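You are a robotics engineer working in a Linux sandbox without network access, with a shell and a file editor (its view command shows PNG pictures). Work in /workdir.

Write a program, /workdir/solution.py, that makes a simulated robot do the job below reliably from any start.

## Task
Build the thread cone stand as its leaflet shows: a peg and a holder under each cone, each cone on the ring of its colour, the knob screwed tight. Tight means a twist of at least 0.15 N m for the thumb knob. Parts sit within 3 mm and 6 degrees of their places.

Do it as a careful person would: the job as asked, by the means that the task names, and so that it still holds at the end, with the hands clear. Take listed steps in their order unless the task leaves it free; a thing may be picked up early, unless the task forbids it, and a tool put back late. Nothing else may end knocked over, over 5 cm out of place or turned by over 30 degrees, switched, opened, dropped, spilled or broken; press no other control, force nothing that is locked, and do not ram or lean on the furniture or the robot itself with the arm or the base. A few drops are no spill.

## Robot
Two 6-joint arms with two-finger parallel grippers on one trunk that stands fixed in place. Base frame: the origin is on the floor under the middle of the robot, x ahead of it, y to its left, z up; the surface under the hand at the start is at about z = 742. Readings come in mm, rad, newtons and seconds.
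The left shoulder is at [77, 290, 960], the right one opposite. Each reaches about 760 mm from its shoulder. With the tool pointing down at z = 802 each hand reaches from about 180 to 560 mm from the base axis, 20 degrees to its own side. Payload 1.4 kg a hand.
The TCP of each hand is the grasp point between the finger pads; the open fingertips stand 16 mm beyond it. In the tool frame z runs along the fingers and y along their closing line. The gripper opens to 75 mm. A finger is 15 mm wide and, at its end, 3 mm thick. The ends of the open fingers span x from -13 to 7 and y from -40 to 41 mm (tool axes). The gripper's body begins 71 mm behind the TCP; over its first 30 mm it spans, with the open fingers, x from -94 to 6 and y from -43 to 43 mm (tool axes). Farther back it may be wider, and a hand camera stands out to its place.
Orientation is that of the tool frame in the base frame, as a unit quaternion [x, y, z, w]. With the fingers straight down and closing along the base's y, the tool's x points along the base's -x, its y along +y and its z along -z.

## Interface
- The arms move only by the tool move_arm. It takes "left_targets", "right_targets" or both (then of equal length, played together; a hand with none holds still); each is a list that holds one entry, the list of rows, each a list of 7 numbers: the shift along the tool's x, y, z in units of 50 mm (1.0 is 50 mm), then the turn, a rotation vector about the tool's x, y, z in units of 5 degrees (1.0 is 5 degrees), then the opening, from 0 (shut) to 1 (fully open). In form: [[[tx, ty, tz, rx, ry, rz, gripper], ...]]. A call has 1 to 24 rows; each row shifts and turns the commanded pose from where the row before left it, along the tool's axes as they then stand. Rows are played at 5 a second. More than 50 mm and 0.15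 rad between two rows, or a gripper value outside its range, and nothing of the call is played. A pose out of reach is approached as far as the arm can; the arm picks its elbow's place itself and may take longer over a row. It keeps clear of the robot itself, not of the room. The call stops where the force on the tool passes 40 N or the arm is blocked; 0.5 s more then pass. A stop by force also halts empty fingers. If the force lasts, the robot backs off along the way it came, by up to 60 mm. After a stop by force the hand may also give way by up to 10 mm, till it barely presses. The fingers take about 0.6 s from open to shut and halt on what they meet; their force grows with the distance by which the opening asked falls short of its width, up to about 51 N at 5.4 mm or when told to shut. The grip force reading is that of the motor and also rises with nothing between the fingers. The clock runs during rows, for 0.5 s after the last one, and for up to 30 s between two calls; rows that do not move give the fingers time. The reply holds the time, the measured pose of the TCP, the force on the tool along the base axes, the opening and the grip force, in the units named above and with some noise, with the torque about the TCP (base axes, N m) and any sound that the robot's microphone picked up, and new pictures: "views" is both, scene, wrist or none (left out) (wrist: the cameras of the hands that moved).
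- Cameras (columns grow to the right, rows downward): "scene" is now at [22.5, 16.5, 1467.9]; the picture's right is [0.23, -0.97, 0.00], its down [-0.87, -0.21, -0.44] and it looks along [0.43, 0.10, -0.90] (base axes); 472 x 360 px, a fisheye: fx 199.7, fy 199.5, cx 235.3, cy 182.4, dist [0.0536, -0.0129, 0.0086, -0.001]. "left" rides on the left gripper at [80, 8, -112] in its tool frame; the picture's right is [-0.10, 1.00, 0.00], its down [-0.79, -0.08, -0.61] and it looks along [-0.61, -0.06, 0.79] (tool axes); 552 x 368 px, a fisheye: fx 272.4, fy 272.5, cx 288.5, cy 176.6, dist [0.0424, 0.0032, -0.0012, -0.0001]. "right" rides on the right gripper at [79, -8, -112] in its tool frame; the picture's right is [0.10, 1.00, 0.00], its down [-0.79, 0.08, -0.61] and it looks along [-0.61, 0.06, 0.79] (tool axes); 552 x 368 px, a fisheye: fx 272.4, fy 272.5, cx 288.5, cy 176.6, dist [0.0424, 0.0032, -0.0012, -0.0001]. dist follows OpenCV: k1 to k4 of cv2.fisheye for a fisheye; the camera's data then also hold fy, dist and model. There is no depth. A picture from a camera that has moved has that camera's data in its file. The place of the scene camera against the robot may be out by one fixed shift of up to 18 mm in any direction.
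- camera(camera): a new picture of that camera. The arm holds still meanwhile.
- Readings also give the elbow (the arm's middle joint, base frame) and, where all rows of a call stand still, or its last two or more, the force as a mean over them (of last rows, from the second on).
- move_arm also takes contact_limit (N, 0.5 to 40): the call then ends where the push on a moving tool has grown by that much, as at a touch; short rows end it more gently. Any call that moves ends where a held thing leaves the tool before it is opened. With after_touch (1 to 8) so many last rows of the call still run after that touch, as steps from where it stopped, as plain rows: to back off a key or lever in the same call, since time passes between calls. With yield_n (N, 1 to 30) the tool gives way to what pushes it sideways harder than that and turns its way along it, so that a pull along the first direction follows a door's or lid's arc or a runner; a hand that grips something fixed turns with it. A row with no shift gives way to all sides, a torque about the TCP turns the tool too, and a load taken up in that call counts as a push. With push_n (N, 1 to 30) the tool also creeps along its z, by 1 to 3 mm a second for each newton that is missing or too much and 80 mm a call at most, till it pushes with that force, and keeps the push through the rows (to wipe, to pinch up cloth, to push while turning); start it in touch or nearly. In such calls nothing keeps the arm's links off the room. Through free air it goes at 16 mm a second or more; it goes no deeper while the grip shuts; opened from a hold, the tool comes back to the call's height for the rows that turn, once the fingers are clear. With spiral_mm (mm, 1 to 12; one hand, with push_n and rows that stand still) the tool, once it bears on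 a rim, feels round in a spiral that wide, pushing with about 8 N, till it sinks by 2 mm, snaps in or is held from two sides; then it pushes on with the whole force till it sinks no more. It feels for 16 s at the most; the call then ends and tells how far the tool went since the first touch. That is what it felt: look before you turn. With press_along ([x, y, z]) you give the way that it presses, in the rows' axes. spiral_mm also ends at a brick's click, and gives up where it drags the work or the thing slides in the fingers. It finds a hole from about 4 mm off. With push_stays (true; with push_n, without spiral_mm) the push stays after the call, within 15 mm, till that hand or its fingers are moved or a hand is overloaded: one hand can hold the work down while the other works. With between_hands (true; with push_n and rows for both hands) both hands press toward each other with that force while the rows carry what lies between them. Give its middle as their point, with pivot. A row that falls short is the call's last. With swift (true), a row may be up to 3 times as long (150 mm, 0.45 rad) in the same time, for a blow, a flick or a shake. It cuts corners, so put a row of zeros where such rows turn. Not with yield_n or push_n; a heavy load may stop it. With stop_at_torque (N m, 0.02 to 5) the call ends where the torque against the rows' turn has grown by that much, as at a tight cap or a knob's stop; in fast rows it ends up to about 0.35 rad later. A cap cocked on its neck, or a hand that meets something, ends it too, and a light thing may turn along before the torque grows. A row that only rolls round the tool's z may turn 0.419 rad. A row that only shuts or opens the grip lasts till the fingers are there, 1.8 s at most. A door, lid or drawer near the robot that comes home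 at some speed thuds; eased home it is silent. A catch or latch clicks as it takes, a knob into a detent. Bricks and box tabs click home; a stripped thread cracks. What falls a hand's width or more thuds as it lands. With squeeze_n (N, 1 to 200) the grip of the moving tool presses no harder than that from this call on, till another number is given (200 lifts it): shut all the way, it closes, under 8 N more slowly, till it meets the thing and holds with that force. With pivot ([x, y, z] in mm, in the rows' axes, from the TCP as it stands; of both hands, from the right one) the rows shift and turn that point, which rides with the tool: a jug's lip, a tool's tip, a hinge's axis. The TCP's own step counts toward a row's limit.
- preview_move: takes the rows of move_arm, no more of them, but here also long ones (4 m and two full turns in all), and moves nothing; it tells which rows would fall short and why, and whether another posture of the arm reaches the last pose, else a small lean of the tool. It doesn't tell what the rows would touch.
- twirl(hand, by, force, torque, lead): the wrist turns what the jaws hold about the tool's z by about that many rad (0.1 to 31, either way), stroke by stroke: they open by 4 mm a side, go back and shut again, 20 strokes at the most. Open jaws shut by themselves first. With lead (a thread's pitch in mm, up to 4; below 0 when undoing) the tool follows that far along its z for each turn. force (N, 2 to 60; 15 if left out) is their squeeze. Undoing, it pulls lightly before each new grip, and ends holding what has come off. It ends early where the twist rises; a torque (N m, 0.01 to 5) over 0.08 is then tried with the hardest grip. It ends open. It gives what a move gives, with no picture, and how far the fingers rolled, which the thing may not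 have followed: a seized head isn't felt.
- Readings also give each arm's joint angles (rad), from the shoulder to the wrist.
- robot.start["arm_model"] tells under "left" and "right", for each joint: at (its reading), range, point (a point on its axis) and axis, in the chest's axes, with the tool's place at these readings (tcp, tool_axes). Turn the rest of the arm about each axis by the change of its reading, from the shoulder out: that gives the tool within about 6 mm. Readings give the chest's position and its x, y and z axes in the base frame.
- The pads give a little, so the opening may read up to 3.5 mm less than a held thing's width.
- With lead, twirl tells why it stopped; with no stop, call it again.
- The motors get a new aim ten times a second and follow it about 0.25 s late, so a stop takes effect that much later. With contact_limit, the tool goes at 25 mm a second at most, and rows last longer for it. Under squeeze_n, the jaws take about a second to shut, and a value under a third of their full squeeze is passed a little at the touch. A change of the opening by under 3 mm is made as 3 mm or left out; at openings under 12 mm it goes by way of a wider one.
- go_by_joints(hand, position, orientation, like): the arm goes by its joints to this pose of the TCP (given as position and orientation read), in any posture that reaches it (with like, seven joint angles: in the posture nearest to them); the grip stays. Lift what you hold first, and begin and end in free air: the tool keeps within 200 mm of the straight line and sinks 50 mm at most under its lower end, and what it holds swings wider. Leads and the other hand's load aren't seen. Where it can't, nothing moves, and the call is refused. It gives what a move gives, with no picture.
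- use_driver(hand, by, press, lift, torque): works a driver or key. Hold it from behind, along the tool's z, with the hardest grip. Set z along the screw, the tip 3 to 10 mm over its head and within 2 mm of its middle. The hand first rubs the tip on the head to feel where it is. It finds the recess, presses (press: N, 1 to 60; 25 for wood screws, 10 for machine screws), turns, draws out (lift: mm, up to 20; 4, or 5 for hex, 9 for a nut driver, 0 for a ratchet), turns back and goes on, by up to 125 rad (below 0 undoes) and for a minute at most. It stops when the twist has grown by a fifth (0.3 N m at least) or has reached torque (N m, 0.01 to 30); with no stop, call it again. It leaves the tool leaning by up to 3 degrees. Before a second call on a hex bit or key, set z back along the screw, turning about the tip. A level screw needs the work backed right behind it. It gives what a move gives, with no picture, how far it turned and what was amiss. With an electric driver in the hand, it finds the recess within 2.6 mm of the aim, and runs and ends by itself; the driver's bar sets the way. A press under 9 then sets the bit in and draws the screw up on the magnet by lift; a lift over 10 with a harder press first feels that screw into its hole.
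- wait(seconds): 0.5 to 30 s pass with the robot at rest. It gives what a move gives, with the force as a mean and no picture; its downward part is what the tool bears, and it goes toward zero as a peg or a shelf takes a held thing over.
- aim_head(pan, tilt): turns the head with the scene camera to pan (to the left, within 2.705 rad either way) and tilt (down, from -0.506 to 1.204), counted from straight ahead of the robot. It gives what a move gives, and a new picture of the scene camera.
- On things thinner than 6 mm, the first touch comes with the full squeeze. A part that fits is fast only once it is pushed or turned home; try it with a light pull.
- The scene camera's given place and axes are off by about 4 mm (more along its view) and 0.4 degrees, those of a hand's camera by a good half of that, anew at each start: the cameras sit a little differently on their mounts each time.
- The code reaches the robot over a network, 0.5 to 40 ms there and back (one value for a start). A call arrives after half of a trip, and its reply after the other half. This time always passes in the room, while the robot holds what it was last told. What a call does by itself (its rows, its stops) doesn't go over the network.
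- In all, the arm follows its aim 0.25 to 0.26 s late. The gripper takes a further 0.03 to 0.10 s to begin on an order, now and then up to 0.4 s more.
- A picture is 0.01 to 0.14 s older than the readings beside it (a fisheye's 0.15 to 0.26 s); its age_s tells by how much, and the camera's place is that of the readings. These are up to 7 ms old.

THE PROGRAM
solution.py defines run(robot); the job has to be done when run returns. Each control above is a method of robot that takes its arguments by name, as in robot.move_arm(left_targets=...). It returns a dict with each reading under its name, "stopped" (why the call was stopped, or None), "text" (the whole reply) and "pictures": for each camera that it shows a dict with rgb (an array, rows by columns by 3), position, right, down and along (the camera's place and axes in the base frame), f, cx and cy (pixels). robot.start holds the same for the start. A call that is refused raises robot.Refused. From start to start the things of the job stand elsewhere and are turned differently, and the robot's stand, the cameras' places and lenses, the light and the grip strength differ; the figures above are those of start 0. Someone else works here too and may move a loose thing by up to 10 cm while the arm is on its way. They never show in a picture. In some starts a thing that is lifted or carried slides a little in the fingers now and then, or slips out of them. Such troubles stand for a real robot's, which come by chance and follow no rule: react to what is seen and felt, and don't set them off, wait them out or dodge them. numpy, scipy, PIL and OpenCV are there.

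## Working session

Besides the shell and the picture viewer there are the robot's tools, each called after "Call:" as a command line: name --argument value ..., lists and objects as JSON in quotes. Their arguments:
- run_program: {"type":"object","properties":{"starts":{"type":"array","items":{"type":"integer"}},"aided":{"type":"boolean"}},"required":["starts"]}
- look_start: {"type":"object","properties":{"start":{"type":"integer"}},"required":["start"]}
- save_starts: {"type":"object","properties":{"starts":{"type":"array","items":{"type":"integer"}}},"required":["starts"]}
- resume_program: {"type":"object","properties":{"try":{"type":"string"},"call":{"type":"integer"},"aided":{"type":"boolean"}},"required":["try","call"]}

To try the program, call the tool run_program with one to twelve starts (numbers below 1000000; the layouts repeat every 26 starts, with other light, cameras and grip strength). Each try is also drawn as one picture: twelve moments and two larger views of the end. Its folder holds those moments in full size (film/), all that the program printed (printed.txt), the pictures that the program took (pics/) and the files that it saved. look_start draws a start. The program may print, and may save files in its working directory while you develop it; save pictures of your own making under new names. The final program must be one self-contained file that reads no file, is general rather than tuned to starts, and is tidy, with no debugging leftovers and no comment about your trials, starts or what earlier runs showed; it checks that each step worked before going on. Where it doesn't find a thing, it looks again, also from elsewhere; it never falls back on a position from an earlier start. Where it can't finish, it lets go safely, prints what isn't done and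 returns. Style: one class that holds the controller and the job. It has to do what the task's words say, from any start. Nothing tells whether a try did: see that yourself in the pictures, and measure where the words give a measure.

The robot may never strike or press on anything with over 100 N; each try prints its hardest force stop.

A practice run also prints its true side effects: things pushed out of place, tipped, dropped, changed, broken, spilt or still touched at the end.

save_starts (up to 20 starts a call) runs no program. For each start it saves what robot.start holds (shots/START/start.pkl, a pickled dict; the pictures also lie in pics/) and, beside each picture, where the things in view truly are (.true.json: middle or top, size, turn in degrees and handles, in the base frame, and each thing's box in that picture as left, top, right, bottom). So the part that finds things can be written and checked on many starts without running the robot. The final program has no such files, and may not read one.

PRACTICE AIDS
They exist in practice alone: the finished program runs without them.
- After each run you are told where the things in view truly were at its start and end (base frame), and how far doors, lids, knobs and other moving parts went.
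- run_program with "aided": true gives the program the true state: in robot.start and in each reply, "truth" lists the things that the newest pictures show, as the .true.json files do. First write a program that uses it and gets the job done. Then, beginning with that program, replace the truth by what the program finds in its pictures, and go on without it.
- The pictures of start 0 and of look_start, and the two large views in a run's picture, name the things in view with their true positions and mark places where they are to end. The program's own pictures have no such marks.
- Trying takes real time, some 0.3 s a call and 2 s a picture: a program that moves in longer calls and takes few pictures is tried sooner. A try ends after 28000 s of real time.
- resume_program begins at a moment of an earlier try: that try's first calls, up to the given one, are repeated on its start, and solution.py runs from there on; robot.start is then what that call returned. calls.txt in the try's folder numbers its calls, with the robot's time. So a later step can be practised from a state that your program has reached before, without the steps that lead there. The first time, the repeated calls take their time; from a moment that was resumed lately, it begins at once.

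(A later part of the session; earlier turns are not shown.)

View /workdir/v/a.png

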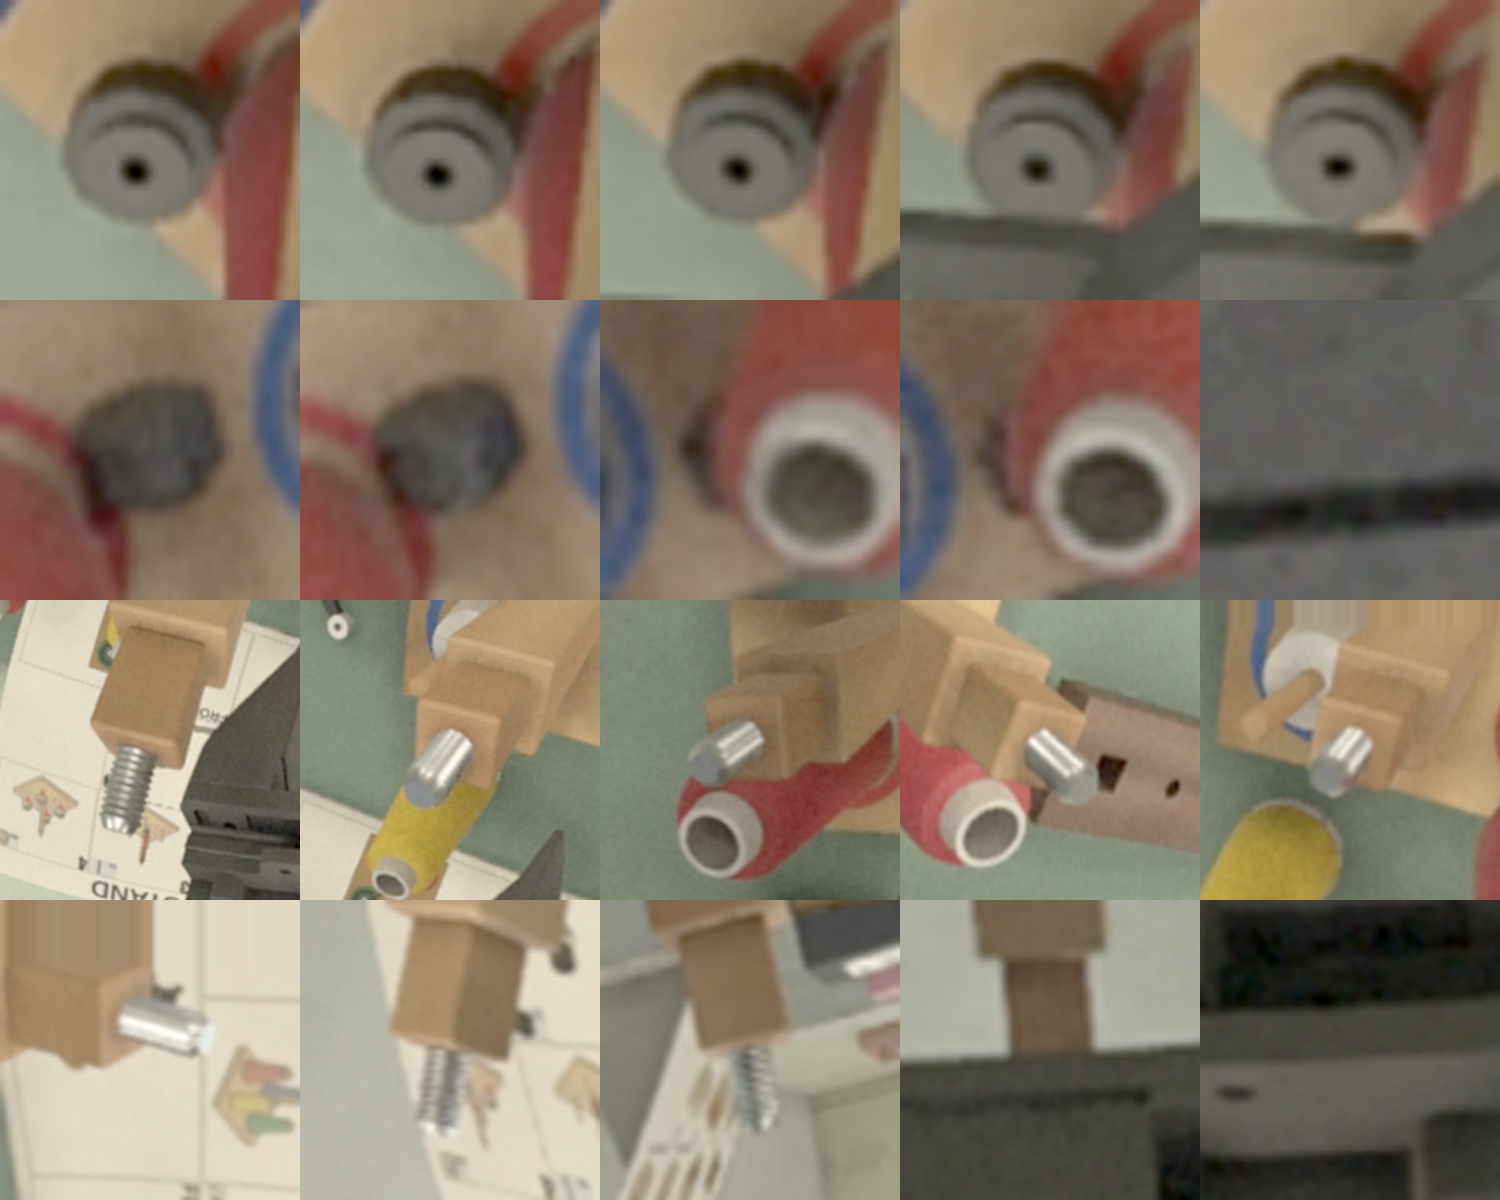

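```bash
cd /workdir; ls; ls src dev; wc src/*; cat src/a_geom.py src/b_parts.py
```

```text
dev
pics
runs
shots
solution.py
src
start0
v
dev:
L.py
V.py
acc.py
aided.py
b.sh
c.sh
cal.pkl
calfit.py
crops.py
data_27.pkl
data_29.pkl
data_33.pkl
data_35.pkl
data_38.pkl
data_40.pkl
data_48.pkl
dry.py
ed.py
fake.py
h1.py
h2.py
h3.py
h4.py
h5.py
h6.py
h7.py
kin.py
lay.py
m0.py
m1.py
m2.py
m3.py
m4.py
m5.py
m6.py
mk.sh
mkdata.py
mont.py
mv.py
n.sh
plan.py
plan_test.py
s.sh
sag.py
shape.py
src_026
st.py
t.py
t2.py
tags.py
tilts.py
vis.py
x1.py
x10.py
x11.py
x2.py
x3.py
x4.py
x5.py
x6.py
x7.py
x8.py
x9.py
xlib.py
ylib.py

src:
a_geom.py
b_parts.py
c_vision.py
d_motion.py
e_see.py
f_job.py
  155   983  6786 src/a_geom.py
  190  1385 10254 src/b_parts.py
  314  2070 16787 src/c_vision.py
  287  1734 15680 src/d_motion.py
  247  1682 15606 src/e_see.py
  392  2542 21767 src/f_job.py
 1585 10396 86880 total
"""Build the thread cone stand in its leaflet's order: pegs, mast, holders, cones, cross, knob.

Lengths are in mm, angles in rad, forces in N. A pose is a 4 x 4 matrix in the robot's base frame; a part's own
frame has its origin in the middle of its foot and z along its axis.
"""
from types import SimpleNamespace as Record

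import cv2
import numpy as np
from scipy.ndimage import uniform_filter1d
from scipy.optimize import least_squares, linear_sum_assignment
from scipy.sparse.csgraph import dijkstra
from scipy.spatial import ConvexHull
from scipy.spatial.transform import Rotation

X, Y, Z = np.eye(3)


# ---------------------------------------------------------------------------------------------------- geometry

def unit(v):
    return v / np.maximum(np.linalg.norm(v, axis=-1, keepdims=True), 1e-9)


def shift(v):
    """Poses that move by v."""
    v = np.asarray(v, float)
    pose = np.tile(np.eye(4), v.shape[:-1] + (1, 1))
    pose[..., :3, 3] = v
    return pose


def turn(axis, angle=1.0):
    """Poses that turn by the rotation vectors angle * axis."""
    v = np.asarray(angle, float)[..., None] * axis
    pose = shift(0 * v)
    pose[..., :3, :3] = Rotation.from_rotvec(v.reshape(-1, 3)).as_matrix().reshape(v.shape + (3,))
    return pose


def inverse(pose):
    return np.linalg.inv(pose)


def origin(pose):
    return pose[..., :3, 3]


def carry(pose, points):
    """Points given in a pose's frame, seen from outside it."""
    return np.asarray(points, float) @ np.swapaxes(pose[..., :3, :3], -1, -2) + (
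        origin(pose)[..., None, :] if pose.ndim > 2 else origin(pose))


def rotation_vector(pose):
    return Rotation.from_matrix(pose[..., :3, :3].reshape(-1, 3, 3)).as_rotvec().reshape(pose.shape[:-2] + (3,))


def about(point, motion):
    """A motion whose turning takes place about the point."""
    return shift(point) @ motion @ shift(-np.asarray(point))


def heading(pose):
    return np.arctan2(pose[1, 0], pose[0, 0])


# ---------------------------------------------------------------------------------------------------- the robot

JOINT_LOW = np.array([-2.583, -1.535, 0.55, -1.535, 0.035, -2.059])
JOINT_HIGH = np.array([3.019, 2.059, 3.054, 1.535, 3.106, 2.059])
STIFFNESS = np.array([80, 80, 80, 10, 10, 10]) * 1e3  # of the joints, N mm per rad
FLEX = 0.06  # how much more a joint gives under a load than its motor shows
UPPER_ARM, FOREARM, FOREARM_BEND, WRIST_LINK = 264.0, 252.25, 0.2402, 74.0
HAND_OFFSET = np.array([44.0, 0.0, 166.3])
PARKED = np.array([-1.3, -0.3, 1.7, 1.3, 1.57, 0.0])
LOOKOUTS = np.array([[-0.3, 0.25, 1.35, 1.4, 1.9, -1.85], [0.4, 0.25, 1.35, 1.4, 1.9, -1.15],
                     [0.4, 0.25, 1.35, 1.4, 1.25, 1.85], [-0.3, 0.25, 1.35, 1.4, 1.25, 1.3]])
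FULL_GAP = 75.0


def chain(arm, q):
    """The tool's pose, and the middles of shoulder, elbow, wrist and swivel, at the joint angles q."""
    side, q = arm.side, np.asarray(q, float)
    yaw, pitch = side * q[..., 0], q[..., 1] + q[..., 2] + q[..., 3]
    outward = np.stack([np.cos(yaw), np.sin(yaw), 0 * yaw], -1)
    points = [20 * outward]
    for length, angle in ((UPPER_ARM, q[..., 1]), (FOREARM, q[..., 1] + q[..., 2] - FOREARM_BEND),
                          (WRIST_LINK, pitch)):
        points.append(points[-1] + length * (outward * np.sin(angle)[..., None] + Z * np.cos(angle)[..., None]))
    axes = turn(Z, yaw) @ turn(Y, pitch) @ turn(X, side * (q[..., 4] - np.pi / 2)) @ turn(Z, side * q[..., 5])
    return arm.root @ shift(points[-1]) @ axes @ shift(HAND_OFFSET), [carry(arm.root, point) for point in points]


def tool_at(arm, q):
    return chain(arm, q)[0]


def joints_for(arm, tool):
    """The joint angles that put the tool at these poses; the elbow comes out straight where they are too far."""
    side, tool = arm.side, inverse(arm.root) @ tool
    swivel = origin(tool @ shift(-HAND_OFFSET))
    yaw = np.arctan2(swivel[..., 1], swivel[..., 0])
    axes = turn(Z, -yaw) @ tool
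    pitch = np.arctan2(axes[..., 0, 2], axes[..., 2, 2]) % (2 * np.pi)
    out = np.hypot(swivel[..., 0], swivel[..., 1]) - 20 - WRIST_LINK * np.sin(pitch)
    up = swivel[..., 2] - WRIST_LINK * np.cos(pitch)
    bend = np.arccos(np.clip((out ** 2 + up ** 2 - UPPER_ARM ** 2 - FOREARM ** 2) / (2 * UPPER_ARM * FOREARM), -1, 1))
    lift = np.arctan2(out, up) - np.arctan2(FOREARM * np.sin(bend), UPPER_ARM + FOREARM * np.cos(bend))
    return np.stack([side * yaw, lift, bend + FOREARM_BEND, pitch - lift - bend - FOREARM_BEND,
                     np.pi / 2 + side * np.arcsin(np.clip(-axes[..., 1, 2], -1, 1)),
                     side * np.arctan2(axes[..., 1, 0], axes[..., 1, 1])], -1)


def joint_room(q):
    """How far the nearest joint is from the end of its range."""
    return np.minimum(q - JOINT_LOW, JOINT_HIGH - q).min(-1)


def joint_give(arm, q, point, force, torque=(0, 0, 0)):
    """How far the soft joints' aims must lie beyond q for the tool to exert a force at a point, and a torque."""
    motions = tool_at(arm, q + 1e-5 * np.eye(6)) @ inverse(tool_at(arm, q))
    moves = carry(motions, [point])[:, 0] - point
    return (moves @ force + rotation_vector(motions) @ torque) / 1e-5 / STIFFNESS


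def sag(arm, q):
    """How far the joints bend under the hand's weight, unseen by their motors."""
    return joint_give(arm, q, carry(tool_at(arm, q), [-30, 0, -100]), -1.1 * Z)


def hand_balls(gap):
    """Balls (x, y, z, radius) that fill the hand, in the tool's frame. The fingertips come first."""
    balls = []
    for z, radius, xs in ((13, 3, (-3, 4)), (4, 4.5, (-11, -4, 3)), (-8, 6, (-21, -10, 1)), (-21, 8, (-31, -16, -1)),
                          (-36, 10.5, (-48, -26, -4)), (-52, 13, (-83, -57, -31, -6))):
        balls += [(x, side * (gap / 2 + radius), z, radius) for x in xs for side in (-1, 1)]
    balls += [(x, y, -78, 16) for x in (-80, -56, -32, -8) for y in (-28, 0, 28)]
    balls += [(-44, 0, z, 32) for z in (-105, -135, -165)]
    balls += [(x, 0, -122, 9) for x in (-4, 14, 32, 50, 66)] + [(87, 0, -121, 24)]
    return np.array(balls, float)


FINGERTIP_BALLS = 10


def arm_balls(arm, q, in_hand):
    """Middles and radii of balls that fill hand and arm at the joint angles q; those of the hand come first."""
    tool, (shoulder, elbow, wrist, swivel) = chain(arm, q)
    motor = unit(np.cross(swivel - wrist, np.cross(Z, shoulder - origin(arm.root))))
    links = [(swivel + 60 * motor, 36), (swivel, 36), (wrist, 42)]
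    links += [(wrist + share * (elbow - wrist), 48) for share in (0.25, 0.5, 0.75, 1)]
    links += [(elbow + share * (shoulder - elbow), 50) for share in (0.3, 0.6, 1)]
    middles = np.concatenate([carry(tool, in_hand[:, :3]), np.stack([middle for middle, _ in links], -2)], -2)
    return middles, np.r_[in_hand[:, 3], [radius for _, radius in links]]


# ---------------------------------------------------------------------------------------------------- the things

def solid(tint, frame, half, corners, slope=None):
    """A convex piece of a thing: its faces and edges for the cameras, its half sizes for keeping clear."""
    corners = carry(frame, corners)
    hull = ConvexHull(corners)
    edges = np.array([[*np.delete(hull.simplices[a], k), a, b] for a, others in enumerate(hull.neighbors)
                      for k, b in enumerate(others) if a < b and hull.equations[a, :3] @ hull.equations[b, :3] < 0.9999])
    return Record(tint=tint, frame=frame, half=np.array(half), slope=slope, corners=corners, ends=corners[edges[:, :2]],
                  sides=hull.equations[edges[:, 2:]], faces=np.unique(hull.equations.round(5), axis=0))


def drum(tint, *profile, at=(0, 0), facets=32):
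    """A round piece; its profile is given as (height, radius) from the foot up."""
    heights, radii = np.transpose(profile)
    middle, ring = (heights[0] + heights[-1]) / 2, turn(Z, np.arange(facets) * 2 * np.pi / facets)[:, :3, 0]
    corners = np.vstack([radius * ring + (height - middle) * Z for height, radius in profile])
    slope = (np.diff(radii) / np.diff(heights))[np.diff(heights).argmax()]
    radius = (radii - slope * (heights - middle)).max()
    return solid(tint, shift([*at, middle]), [radius, radius, heights[-1] - middle], corners, slope)


def slab(tint, low, high, length, width=None, angle=0.0, at=(0, 0), lean=0.0):
    half = np.array([length, width or length, high - low]) / 2
    corners = np.array([(x, y, z) for x in (-1, 1) for y in (-1, 1) for z in (-1, 1)]) * half
    return solid(tint, shift([*at, low + half[2]]) @ turn(Z, angle) @ turn(Y, lean), half, corners)


def edge_marks(pieces):
    """Short steps along all edges of a shape: middle, step, the two faces that meet there, and the piece's number."""
    spacing = np.ptp(pieces[0].corners, axis=0).max() ** 0.5 / 2.5
    marks = []
    for number, piece in enumerate(pieces):
        for (a, b), sides in zip(piece.ends, piece.sides):
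            count = int(np.linalg.norm(b - a) / spacing) + 1 if piece.tint else 0
            marks += [(a + (k + 0.5) * (b - a) / count, (b - a) / count, sides, number) for k in range(count)]
    return [np.array(values) for values in zip(*marks)]


def distance(piece, points):
    """How far points, given in a piece's own frame, lie outside it."""
    beyond = np.abs(points) - piece.half
    if piece.slope is not None:
        radius = piece.half[0] + piece.slope * np.clip(points[..., 2], -piece.half[2], piece.half[2])
        beyond = np.stack([np.hypot(points[..., 0], points[..., 1]) - radius, beyond[..., 2]], -1)
    return np.linalg.norm(np.maximum(beyond, 0), axis=-1) + np.minimum(beyond.max(-1), 0)


RINGS = {"blue": (-52, 52), "green": (52, 52), "red": (-52, -52), "yellow": (52, -52)}
RING_RADIUS, BASE_TOP = 33.62, 26.0
RACK_SLOTS, RACK_FLOOR = (-100, -50, 0, 50, 100), 6.0
PEG_FOOT, MAST_FOOT, MAST_SHOULDER, TENON_TOP, MAST_LENGTH = 8.0, 8.0, 185.0, 202.0, 212.0

SHAPES = {
    "base": [slab("wood", 0, BASE_TOP, 200)],
    "rack": [slab("brown", 0, 26, 255, 70)],
    "leaflet": [slab("white", -17, 282, 4, 420, at=(-25, 0), lean=0.49)],
    "peg": [drum("wood", (0, 5), (95, 5))],
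    "mast": [slab("wood", 0, MAST_SHOULDER, 18), slab("wood", MAST_SHOULDER, TENON_TOP, 12),
             drum(None, (TENON_TOP, 3), (MAST_LENGTH, 3))],
    "holder": [drum("white", (0, 21.4), (28, 19.4))],
    "cone": [drum("thread", (5, 28), (92, 22), (103.5, 18)), drum("white", (103.5, 12.2), (114, 10.6))],
    "cross": [slab("black", 0, 18, 27.8)]
             + [slab("black", 0, 6, 47, 8, np.arctan2(y, x), at=(0.59 * x, 0.59 * y)) for x, y in RINGS.values()]
             + [drum("white", (0, 7.3), (8, 7.3), at=at, facets=16) for at in RINGS.values()],
    "knob": [drum("black", (0, 12.3), (7, 14.8), (19, 14.7))],
    "clutter": [slab(None, 0, 110, 2000)],
    "trunk": [slab(None, 810, 850, 250, 880, at=(38, 0)), drum(None, (860, 40), (1520, 40), at=(-35, 0))],
}
EDGE_MARKS = {kind: edge_marks(pieces) for kind, pieces in SHAPES.items()}
SHOULDER = drum(None, (-100, 72), (45, 72))


def hand_pieces(gap):
    """The fingers and the gripper's body as its own camera sees them, in the tool's frame."""
    levels = [(16, (-4, 6), 2), (-22, (-38, 7), 14), (-58, (-95, 7), 30)]
    fingers = [np.array([(x, side * (gap / 2 + y), z) for z, xs, thick in levels for x in xs for y in (0, thick)], float)
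               for side in (-1, 1)]
    return [solid(None, np.eye(4), 0, corners) for corners in fingers] + [slab(None, -140, -60, 100, 80, at=(-44, 0))]


def column(radius, low, high, count):
    return [(0, 0, z, radius) for z in np.linspace(low, high, count)]


# For each kind of part:
#   height, width  its length, and its width where it is gripped
#   sides          how many ways round it can be gripped and set down (a round part counts as many)
#   rests          the angles, in degrees from upright, at which it can lie on a table
#   grip           the height on its axis that is gripped, and how far beyond the TCP the fingers touch it
#   squeeze        the grip force
#   onto           the fitted part that it is aimed at, where that can stand a little off its place
#   foot           its foot's height in the finished stand
#   entry          how far above that place it meets what it goes into or onto
#   clear          how far above that place it is free of all that
#   lean, drag     the lean with which its rim is hooked in, and the way it is then drawn along the lean
#   push           the force that sends it home
#   balls          balls that fill it, for keeping it clear while it is carried
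KINDS = {
    "peg": Record(height=95, width=10, sides=24, rests=[90], grip=(73, 0), squeeze=200,
                  onto=None, foot=PEG_FOOT, entry=18, clear=18, lean=0.22, drag=5.5, push=30,
                  balls=column(6, 6, 89, 9)),
    "mast": Record(height=212, width=18, sides=4, rests=[90], grip=(160, 0), squeeze=200,
                   onto=None, foot=MAST_FOOT, entry=18, clear=18, lean=0.12, drag=5.0, push=15,
                   balls=column(13, 12, 200, 12)),
    "holder": Record(height=28, width=42, sides=24, rests=[0, 94], grip=(16.5, 6), squeeze=200,
                     onto="peg", foot=BASE_TOP, entry=77, clear=77, lean=0.22, drag=-4.0, push=10,
                     balls=column(24, 16, 16, 1)),
    "cone": Record(height=114, width=45, sides=24, rests=[0, 94], grip=(85, 0), squeeze=20,
                   onto=None, foot=BASE_TOP, entry=28, clear=77, lean=0.0, drag=0.0, push=10,
                   balls=column(33, 22, 22, 1) + column(28, 50, 90, 3)),
    "cross": Record(height=18, width=28, sides=4, rests=[0, 180], grip=(16, 8), squeeze=200,
                    onto="mast", foot=MAST_FOOT + MAST_SHOULDER, entry=17, clear=27, lean=0.12, drag=-2.0, push=10,
                    balls=column(16, 12, 12, 1) + [(x * k, y * k, 9, 9) for x, y in RINGS.values() for k in (0.4, 0.6, 0.8, 1)]),
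    "knob": Record(height=19, width=30, sides=24, rests=[0, 90, 180], grip=(13, 8), squeeze=200,
                   onto="cross", foot=MAST_FOOT + MAST_SHOULDER + 18, entry=9.5, clear=9.5, lean=0.0, drag=0.0, push=5,
                   balls=column(16, 12, 12, 1)),
}
STIFF, TIGHT = 0.11, 0.33  # readings of the twist, in N m: the knob has come down; it is tight for all the joints' friction
LIGHT_GRIP = 10  # with this the fingers slip round the knob when it has come down
MOST_MISHAPS = 5
TILTS = np.radians([-20, -10, 0, 10, 20, 30, 40, 50, 60])
STEEP = 0.6  # a tool that tilts by more than this can't push hard
NEAR_MISSES = [(0, 0), (-2, 0), (0, 1.5), (0, -1.5), (3, 0), (-5, 0), (0, 3), (0, -3)]  # along the drag, and across it
ROOMY, TRAVEL_ROOM, LEAST_ROOM = 30.0, 22.0, 5.0


def on_table(points, margin=0):
    """Whether the points lie over the part of the table that the arms can work on."""
    return (np.abs(points[..., 0] - 460) < 340 + margin) & (np.abs(points[..., 1]) < 640 + margin)


def open_gap(kind):
    return min(KINDS[kind].width + 24, FULL_GAP)


def hover_height(kind):
    """How far the hand rises from its grip till the fingertips are well over the part's top."""
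    spec = KINDS[kind]
    return spec.height - spec.grip[0] - spec.grip[1] + 40


def grip_poses(kind, tilts):
    """The tool's poses in a part's frame, for each tilt against the part's axis and each way round."""
    spec = KINDS[kind]
    rounds = turn(Z, np.arange(spec.sides) * 2 * np.pi / spec.sides)
    return rounds @ (shift(spec.grip[0] * Z) @ turn(Y, np.pi - tilts) @ shift(-spec.grip[1] * Z))[:, None]


def stroke(possible):
    """The first and the number of the longest run of possible ways round, going clockwise."""
    runs = [np.argmin(np.r_[np.roll(possible[::-1], first + 1), False]) for first in range(len(possible))]
    return np.argmax(runs), max(runs)


def new_thing(kind, pose=None, colour=None):
    """The pose is None while a thing is missing. A part that is started has a seat, and stands proud of it till home."""
    return Record(kind=kind, colour=colour, pieces=SHAPES[kind], pose=pose, seat=None, proud=0.0, home=False, tries=0)


def corners(thing):
    return np.vstack([piece.corners for piece in thing.pieces] + [0 * Z])


def middle(thing):
    return carry(thing.pose, (corners(thing).min(0) + corners(thing).max(0)) / 2)


def leeway(thing):
    """How far off a first guess of a thing's place may be."""
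    return np.ptp(thing.pieces[0].corners, axis=0).max() ** 0.5


def room_at(points, things):
    """How far the points lie outside the nearest of the things."""
    return np.min([distance(piece, carry(inverse(thing.pose @ piece.frame), points))
                   for thing in things for piece in thing.pieces], 0)


def resting_poses(thing, fallen):
    """The ways in which a thing can rest on a floor, with its middle over the origin."""
    for tip in KINDS[thing.kind].rests if fallen else [0]:
        points = carry(turn(Y, np.radians(tip)), corners(thing))
        yield shift(-np.r_[(points.min(0) + points.max(0))[:2] / 2, points[:, 2].min()]) @ turn(Y, np.radians(tip))


def name(part):
    return f"{part.colour} cone" if part.colour else part.kind
```

```bash
cd /workdir; cat src/c_vision.py
```

```text
# ---------------------------------------------------------------------------------------------------- seeing

# How each ring differs from the wood round it, in log(red / green) and log(green / blue).
RING_HUES = {"blue": (-0.74, -1.0), "green": (-0.85, 0.15), "red": (0.85, -0.39), "yellow": (-0.14, 0.83)}


def camera_pose(picture):
    axes = Rotation.from_matrix(np.array([picture["right"], picture["down"], picture["along"]], float).T)
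    return shift(picture["position"]) @ turn(axes.as_rotvec())


def new_view(picture, pose, hands=()):
    """A picture with its lens and pose; tone holds log(red / green), log(green / blue) and log brightness."""
    rgb = cv2.GaussianBlur(picture["rgb"].astype(np.float32), (0, 0), 0.6)
    mix = np.array([[1, -1, 0], [0, 1, -1], [1 / 3, 1 / 3, 1 / 3]], np.float32).T
    view = Record(pose=pose, colours=rgb @ mix, tone=np.log(rgb + 8) @ mix, layers={}, hands=list(hands),
                  focal=np.array([picture["f"], picture["fy"]]), centre=np.array([picture["cx"], picture["cy"]]),
                  lens=np.r_[picture["dist"][::-1], 1])
    view.rgb = picture["rgb"]  #dbg
    view.cells = rays(view, np.mgrid[0.5:rgb.shape[1]:2, 0.5:rgb.shape[0]:2].T)
    return view


def project(view, points, pose=None):
    local = carry(inverse(view.pose if pose is None else pose), points)
    off = np.hypot(local[..., 0], local[..., 1]) + 1e-9
    angle = np.minimum(np.arctan2(off, local[..., 2]), 1.5)
    return view.centre + view.focal * local[..., :2] * (angle * np.polyval(view.lens, angle ** 2) / off)[..., None]


def rays(view, pixels):
    flat = (np.asarray(pixels, float) - view.centre) / view.focal
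    angle = bent = np.linalg.norm(flat, axis=-1) + 1e-9
    for _ in range(6):
        angle = bent / np.polyval(view.lens, angle ** 2)
    local = np.concatenate([flat * (np.sin(angle) / bent)[..., None], np.cos(angle)[..., None]], -1)
    return local @ view.pose[:3, :3].T


def sample(image, pixels):
    flat = np.asarray(pixels, np.float32).reshape(-1, 2)
    padded = np.vstack([flat, np.zeros((1024 - len(flat) % 1024, 2), np.float32)]).reshape(-1, 1024, 2)
    values = cv2.remap(image, padded, None, cv2.INTER_LINEAR, borderMode=cv2.BORDER_REPLICATE)
    return values.reshape((-1,) + image.shape[2:])[:len(flat)].reshape(np.shape(pixels)[:-1] + image.shape[2:])


def at_cells(cells, pixels):
    index = np.clip((pixels + 0.5) // 2, 0, np.array(cells.shape[1::-1]) - 1).astype(int)
    return cells[index[..., 1], index[..., 0]]


def in_picture(view, pixels, margin=3):
    half = np.array(view.tone.shape[1::-1]) / 2 - 0.5
    off = np.abs(pixels - half) + margin
    return np.all(off < half, -1) & (np.linalg.norm(off / view.focal, axis=-1) < 1.09)


def ring_marks(count=48):
    """Points along the middle of the base's rings, the outward direction there, and what to weigh the tone by."""
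    outward = turn(Z, np.arange(count) * 2 * np.pi / count)[:, :3, 0]
    points = np.vstack([np.r_[at, BASE_TOP] + RING_RADIUS * outward for at in RINGS.values()])
    hues = np.repeat([(*RING_HUES[colour], 0) for colour in RINGS], count, 0)
    return points, np.tile(outward, (len(RINGS), 1)), hues / (hues ** 2).sum(1, keepdims=True)


def ring_scores(view, cameras):
    """How well the rings show, for each of many camera poses in the base's frame."""
    points, outward, hues = (marks[::3] for marks in ring_marks())
    pixels = project(view, np.vstack([points, points - 6.5 * outward, points + 6.5 * outward]), cameras)
    pixels = pixels.reshape(len(cameras), 3, -1, 2)
    strength = (sample(view.tone, pixels) * hues).sum(-1)
    return (np.clip(strength[:, 0] - strength[:, 1:].max(1), 0, 0.7) * in_picture(view, pixels[:, 0])).mean(1)


def turned_to_rings(view, pose):
    """Of the four poses that give the base the same outline, the one that puts each ring's colour in its place."""
    poses, (points, _, hues) = pose @ turn(Z, np.arange(4) * np.pi / 2), ring_marks()
    return poses[(sample(view.tone, project(view, points, inverse(poses) @ view.pose)) * hues).sum((1, 2)).argmax()]


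def solve(misfit, start, **options):
    """The unknowns, near the start, with the least misfit."""
    return start + least_squares(lambda step: misfit(start + step), 0 * start, **options).x


def fit_rings(view, camera, expected, spreads):
    """Refine a camera's pose in the base's frame from the rings. Returns it with the share of the rings seen.

    It is taken to differ from the expected pose by a nudge of about spreads.
    """
    points, outward, hues = ring_marks()
    for reach in (7, 3, 2):
        steps = np.arange(-reach - 7, reach + 7.01, 0.25)
        pixels = project(view, points[:, None] + steps[:, None] * outward[:, None], camera[None])
        strength = (sample(view.tone, pixels) * hues[:, None]).sum(-1)
        smooth = uniform_filter1d(strength, 17, axis=1)
        ridge = smooth[:, 24:-24] - np.maximum(smooth[:, :-48], smooth[:, 48:])
        window = ridge.argmax(1)[:, None] + np.arange(49)
        profile = np.take_along_axis(strength, window, 1)
        before, after = profile[:, :5].mean(1), profile[:, -5:].mean(1)
        seen = (ridge.max(1) > 0.4) & in_picture(view, pixels).all(1) & (np.abs(before - after) < 0.3)
        if seen.sum() < 12:
            return camera, 0.0
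        profile = profile - np.linspace(before, after, 49).T
        weight = np.clip(profile / np.maximum(profile.max(1, keepdims=True), 1e-3) - 0.25, 1e-6, 0.5)
        found = project(view, points + np.average(steps[window], 1, weight)[:, None] * outward, camera)[seen]
        along = unit(project(view, points + np.cross(Z, outward), camera) - project(view, points, camera))[seen]
        across = along[:, ::-1] * [-1, 1]

        def misfit(x):
            return np.r_[0.5 * x, ((project(view, points[seen], nudge(x * spreads) @ expected) - found) * across).sum(1)]

        so_far = camera @ inverse(expected)
        x = solve(misfit, np.r_[origin(so_far), np.degrees(rotation_vector(so_far))] / spreads, loss="cauchy", f_scale=0.5)
        camera = nudge(x * spreads) @ expected
    return camera, (np.abs(misfit(x)[6:]) < 0.7).sum() / len(points)


def nudge(x):
    """A small motion: three shifts in mm, then three turns in degrees."""
    return shift(x[..., :3]) @ turn(np.radians(x[..., 3:]))


def grid(*axes):
    return np.stack(np.meshgrid(*axes, indexing="ij"), -1).reshape(-1, len(axes))


def depths(eye, sights, things):
    """How far off each line of sight meets one of the things; endless where it meets none."""
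    result = np.full(sights.shape[:-1], np.inf)
    for thing in things:
        start, ways = carry(inverse(thing.pose), eye), sights @ thing.pose[:3, :3]
        for piece in thing.pieces:
            away = piece.corners.mean(0) - start
            beside = away @ away - ((piece.corners - start - away) ** 2).sum(1).max()
            near = ways @ away >= (np.sqrt(beside) if beside > 0 else -np.inf)
            toward = piece.faces[:, :3] @ ways[near].T + 1e-9
            meets = -(piece.faces @ np.r_[start, 1])[:, None] / toward
            enter, leave = np.where(toward < 0, meets, 0).max(0), np.where(toward > 0, meets, np.inf).min(0)
            result[near] = np.minimum(result[near], np.where(enter < leave, enter, np.inf))
    return result


def depth_map(view, things):
    """For each cell of 2 x 2 pixels, how far off the nearest of the things, or the camera's own hand, is."""
    things = things + view.hands
    keys = [(thing.kind, thing.pose.tobytes()) for thing in things]
    view.layers.update({key: depths(origin(view.pose), view.cells, [thing])
                        for key, thing in zip(keys, things) if key not in view.layers})
    return np.min([view.layers[key] for key in keys], 0)


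def on_level(view, height):
    """Where each cell's line of sight comes down to a height."""
    return origin(view.pose) + view.cells * (height - view.pose[2, 3]) / np.minimum(view.cells[..., 2:], -1e-3)


# What things look like against the table's top: the middle of their tone, and its spread.
TINTS = {
    "table": ((0, 0, -0.1), (0.035, 0.035, 0.25)),
    "white": ((0.15, -0.05, 0.4), (0.06, 0.07, 0.33)),
    "black": ((0.10, -0.09, -0.95), (0.07, 0.08, 0.36)),
    "wood": ((0.40, 0.28, 0.0), (0.07, 0.1, 0.4)),
    "brown": ((0.37, 0.09, -0.55), (0.07, 0.08, 0.35)),
    "blue": ((-0.28, -0.62, -0.4), (0.13, 0.16, 0.4)),
    "green": ((-0.46, 0.37, -0.5), (0.13, 0.14, 0.4)),
    "red": ((1.2, -0.12, -0.6), (0.22, 0.2, 0.4)),
    "yellow": ((0.35, 1.15, -0.2), (0.11, 0.2, 0.4)),
}
HAND_SHADE = (-15, 0, -20)  # round this point in the tool's frame, things look much darker
SURE, FOUND, GONE = 0.8, 0.45, 0.3  # shares of a thing's outline that are borne out


def likeness(tones, tints):
    """From 0 to 1: whether these tones are of their tints, rather than of the table or of anything else."""
    own, table = (np.exp(-0.5 * (((tones - tint[..., 0, :]) / tint[..., 1, :]) ** 2).sum(-1))
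                  for tint in (np.asarray(tints), np.array(TINTS["table"])))
    return own / (own + table + 0.02)


def tints_of(thing):
    return [thing.colour if piece.tint == "thread" else piece.tint for piece in thing.pieces]


def blob_shares(cells):
    """For each cell that is set, a weight that gives all blobs of some size the same in sum."""
    _, labels, stats, _ = cv2.connectedComponentsWithStats(cells.astype(np.uint8))
    inward = np.minimum(cv2.distanceTransform(cells.astype(np.uint8), cv2.DIST_L2, 3)[cells], 4) ** 2
    return inward / np.bincount(labels[cells], inward)[labels[cells]] * np.minimum(stats[labels[cells], 4] / 30, 1) ** 2


def outline(view, thing, poses):
    """Points of the outline that a thing has in a view, for each of many poses."""
    points, steps, sides, pieces = EDGE_MARKS[thing.kind]
    eye = origin(view.pose)
    facing = np.moveaxis(sides @ (inverse(poses) @ np.r_[eye, 1]).T, -1, 0) > 0
    which, mark = np.nonzero(facing[..., 0] != facing[..., 1])
    points = np.einsum("nij,nj->ni", poses[which, :3, :3], points[mark]) + origin(poses)[which]
    steps, bulges = (np.einsum("nij,nj->ni", poses[which, :3, :3], v[mark]) for v in (steps, sides[..., :3].sum(1)))
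    outward = np.cross(steps, unit(points - eye))
    away = np.linalg.norm(points - eye, axis=1)
    tints = np.array([TINTS[tint or "table"] for tint in tints_of(thing)])[pieces[mark]]
    for hand in view.hands:
        shade = np.exp(-(np.linalg.norm(points - carry(hand.pose, HAND_SHADE), axis=1) / 45) ** 4)
        tints[:, 1] *= 1 + shade[:, None] * [1.5, 1.5, 3]
    return Record(which=which, points=points, away=away, pixel=away / view.focal[0], piece=pieces[mark],
                  length=np.linalg.norm(outward, axis=1), outward=unit(outward * (outward * bulges).sum(1)[:, None]),
                  tints=tints, depth=np.array([piece.half.min() for piece in thing.pieces])[pieces[mark]])


def match(views, hidden, thing, poses, reach=0):
    """For each pose: how much of the outline in sight is borne out, to within reach; and how much is in sight.

    hidden holds each view's depth map of all the other things. Near views count for more than far ones.
    """
    sums = []
    for view, others in zip(views, hidden):
        line = outline(view, thing, poses)
        wide = np.maximum(reach, 1.5 * line.pixel)
        inner = project(view, line.points - np.minimum(wide, line.depth)[:, None] * line.outward)
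        outer = project(view, line.points + wide[:, None] * line.outward)
        shown = in_picture(view, outer)
        shown &= np.minimum(at_cells(others, inner), at_cells(others, outer)) > line.away - 4 - 2 * wide
        inside, outside = sample(view.tone, inner), sample(view.tone, outer)
        borne_out = likeness(inside, line.tints) * np.minimum((((inside - outside) / [0.13, 0.13, 0.35]) ** 2).sum(1), 1)
        sums.append([np.bincount(line.which, weight * line.length / line.pixel ** 2, len(poses))
                     for weight in (1, shown, shown * borne_out)])
    whole, in_sight, borne_out = np.swapaxes(sums, 0, 1)
    return borne_out.sum(0) / (0.9 * in_sight.sum(0) + 0.1 * whole.max(0)), (in_sight / whole).max(0)


def find_edges(view, thing, pose, others, reach):
    """Outline points with an edge within reach (pixels), the planes through eye and edge, and their weights."""
    line, eye = outline(view, thing, pose[None]), origin(view.pose)
    steps = np.arange(-reach - 2, reach + 2.01, 0.25)
    pixels = project(view, line.points[:, None] + np.outer(line.pixel, steps)[..., None] * line.outward[:, None], view.pose[None])
    beside = [unit(line.points + k * line.pixel[:, None] * line.outward - eye) for k in (1, 3, -2)]
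    shown = in_picture(view, pixels).all(1) & np.isinf(depths(eye, beside[0], [Record(pose=pose, pieces=thing.pieces)]))
    shown &= depths(eye, np.array(beside), others).min(0) > line.away - 2 - 6 * line.pixel
    colours = sample(view.colours, pixels)
    slope = np.linalg.norm(colours[:, 10:-6] - colours[:, 6:-10], axis=-1)
    alike = likeness(sample(view.tone, pixels), line.tints[:, None])
    merit = np.sqrt(slope) * (0.1 + alike[:, :-16]) * (1.5 - alike[:, 16:]) * (1 - 0.3 * (steps[8:-8] / reach) ** 2)
    peaks = (slope >= np.roll(slope, 1, 1)) & (slope >= np.roll(slope, -1, 1))
    peaks[:, [0, -1]] = False
    best = (merit * peaks).argmax(1)
    top = slope[np.arange(len(best)), best]
    weight = np.maximum(slope - 0.7 * top[:, None], 1e-9) * (np.abs(np.arange(slope.shape[1]) - best[:, None]) <= 5)
    offset = np.average(np.broadcast_to(steps[8:-8], slope.shape), 1, weight) * line.pixel
    keep = shown & (best > 0)
    sights = unit(line.points + offset[:, None] * line.outward - eye)
    normals = unit(line.outward - sights * (line.outward * sights).sum(1)[:, None])
    trust = np.sqrt(np.minimum(line.length / line.pixel, 6) / 6) * np.minimum(top / 6, 1)
    return carry(inverse(pose), line.points[keep]), (normals / line.pixel[:, None])[keep], trust[keep]


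def nudged(thing, frame, x):
    """A thing's pose after nudges that are given in a frame."""
    return frame @ nudge(x) @ inverse(frame) @ thing.pose


def seek(views, hidden, thing, frame, spreads):
    """The nudge, about spreads wide, with which a thing's outline suits the views best."""
    random, tried, scale = np.random.default_rng(0), np.zeros((1, 6)), 1.0
    while True:
        reach = 0.7 * scale * spreads[:3].max()
        tried = np.vstack([tried, random.choice(tried, 120) + random.normal(size=(120, 6)) * scale * spreads])
        scores = match(views, hidden, thing, nudged(thing, frame, tried), reach)[0]
        scores -= 0.004 * ((tried / (spreads + 1e-9)) ** 2).sum(1)
        tried, scale = tried[np.argsort(-scores)[:12]], 0.65 * scale
        if reach < 1:
            return tried[0]


def locate(views, thing, others, frame, spreads):
    """As seek, then fitted to the pictures' edges: the pose, with what match says of it."""
    hidden, spreads = [depth_map(view, others) for view in views], np.asarray(spreads, float)

    def posed(y):
        return nudged(thing, frame, y[:6] * spreads)

    def misfit(y):
        """The last of the unknowns is how much all edges seem to lie outward."""
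        gaps = np.concatenate([trust * (((carry(posed(y), points) - origin(view.pose)) * normals).sum(1) + 0.3 * y[6])
                               for view, (points, normals, trust) in zip(views, edges)])
        return np.r_[y, np.sign(gaps) * np.sqrt(np.log1p((gaps / 0.6) ** 2))]

    y = np.r_[seek(views, hidden, thing, frame, spreads) / (spreads + 1e-9), 0]
    for reach in (4, 2.5, 2):
        edges = [find_edges(view, thing, posed(y), others + view.hands, reach) for view in views]
        y = solve(misfit, y, max_nfev=10)
    score, shown = match(views, hidden, thing, posed(y)[None], 2.0)
    return Record(pose=posed(y), score=score[0], shown=shown[0])


def fit_arm(arm, angles, cameras, target):
    """An arm's joint offsets, root and camera mount, from where its camera was at these angles, looking at a target."""
    spreads = np.array([0.5, 0.5, 0.5, 2, 1.5, 2.5, 20, 20, 15, 0.4, 1, 1, 2.5, 2.5, 3, 0.25, 0.25, 0.25])
    targets = carry(inverse(cameras), [target])

    def model(x):
        x = x * spreads
        return Record(side=arm.side, offsets=np.radians(x[:6]), root=arm.given.root @ nudge(x[6:12]),
                      mount=arm.given.mount @ nudge(x[12:]))

    def misfit(x):
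        tried = model(x)
        errors = inverse(cameras) @ tool_at(tried, angles + tried.offsets) @ tried.mount
        return np.r_[x, (carry(errors, targets) - targets).ravel() / 0.55, np.degrees(rotation_vector(errors)).ravel() / 0.12]

    x = solve(misfit, 0 * spreads, loss="soft_l1", f_scale=2)
    return model(x), np.sqrt(np.mean(misfit(x)[len(spreads):] ** 2))
```

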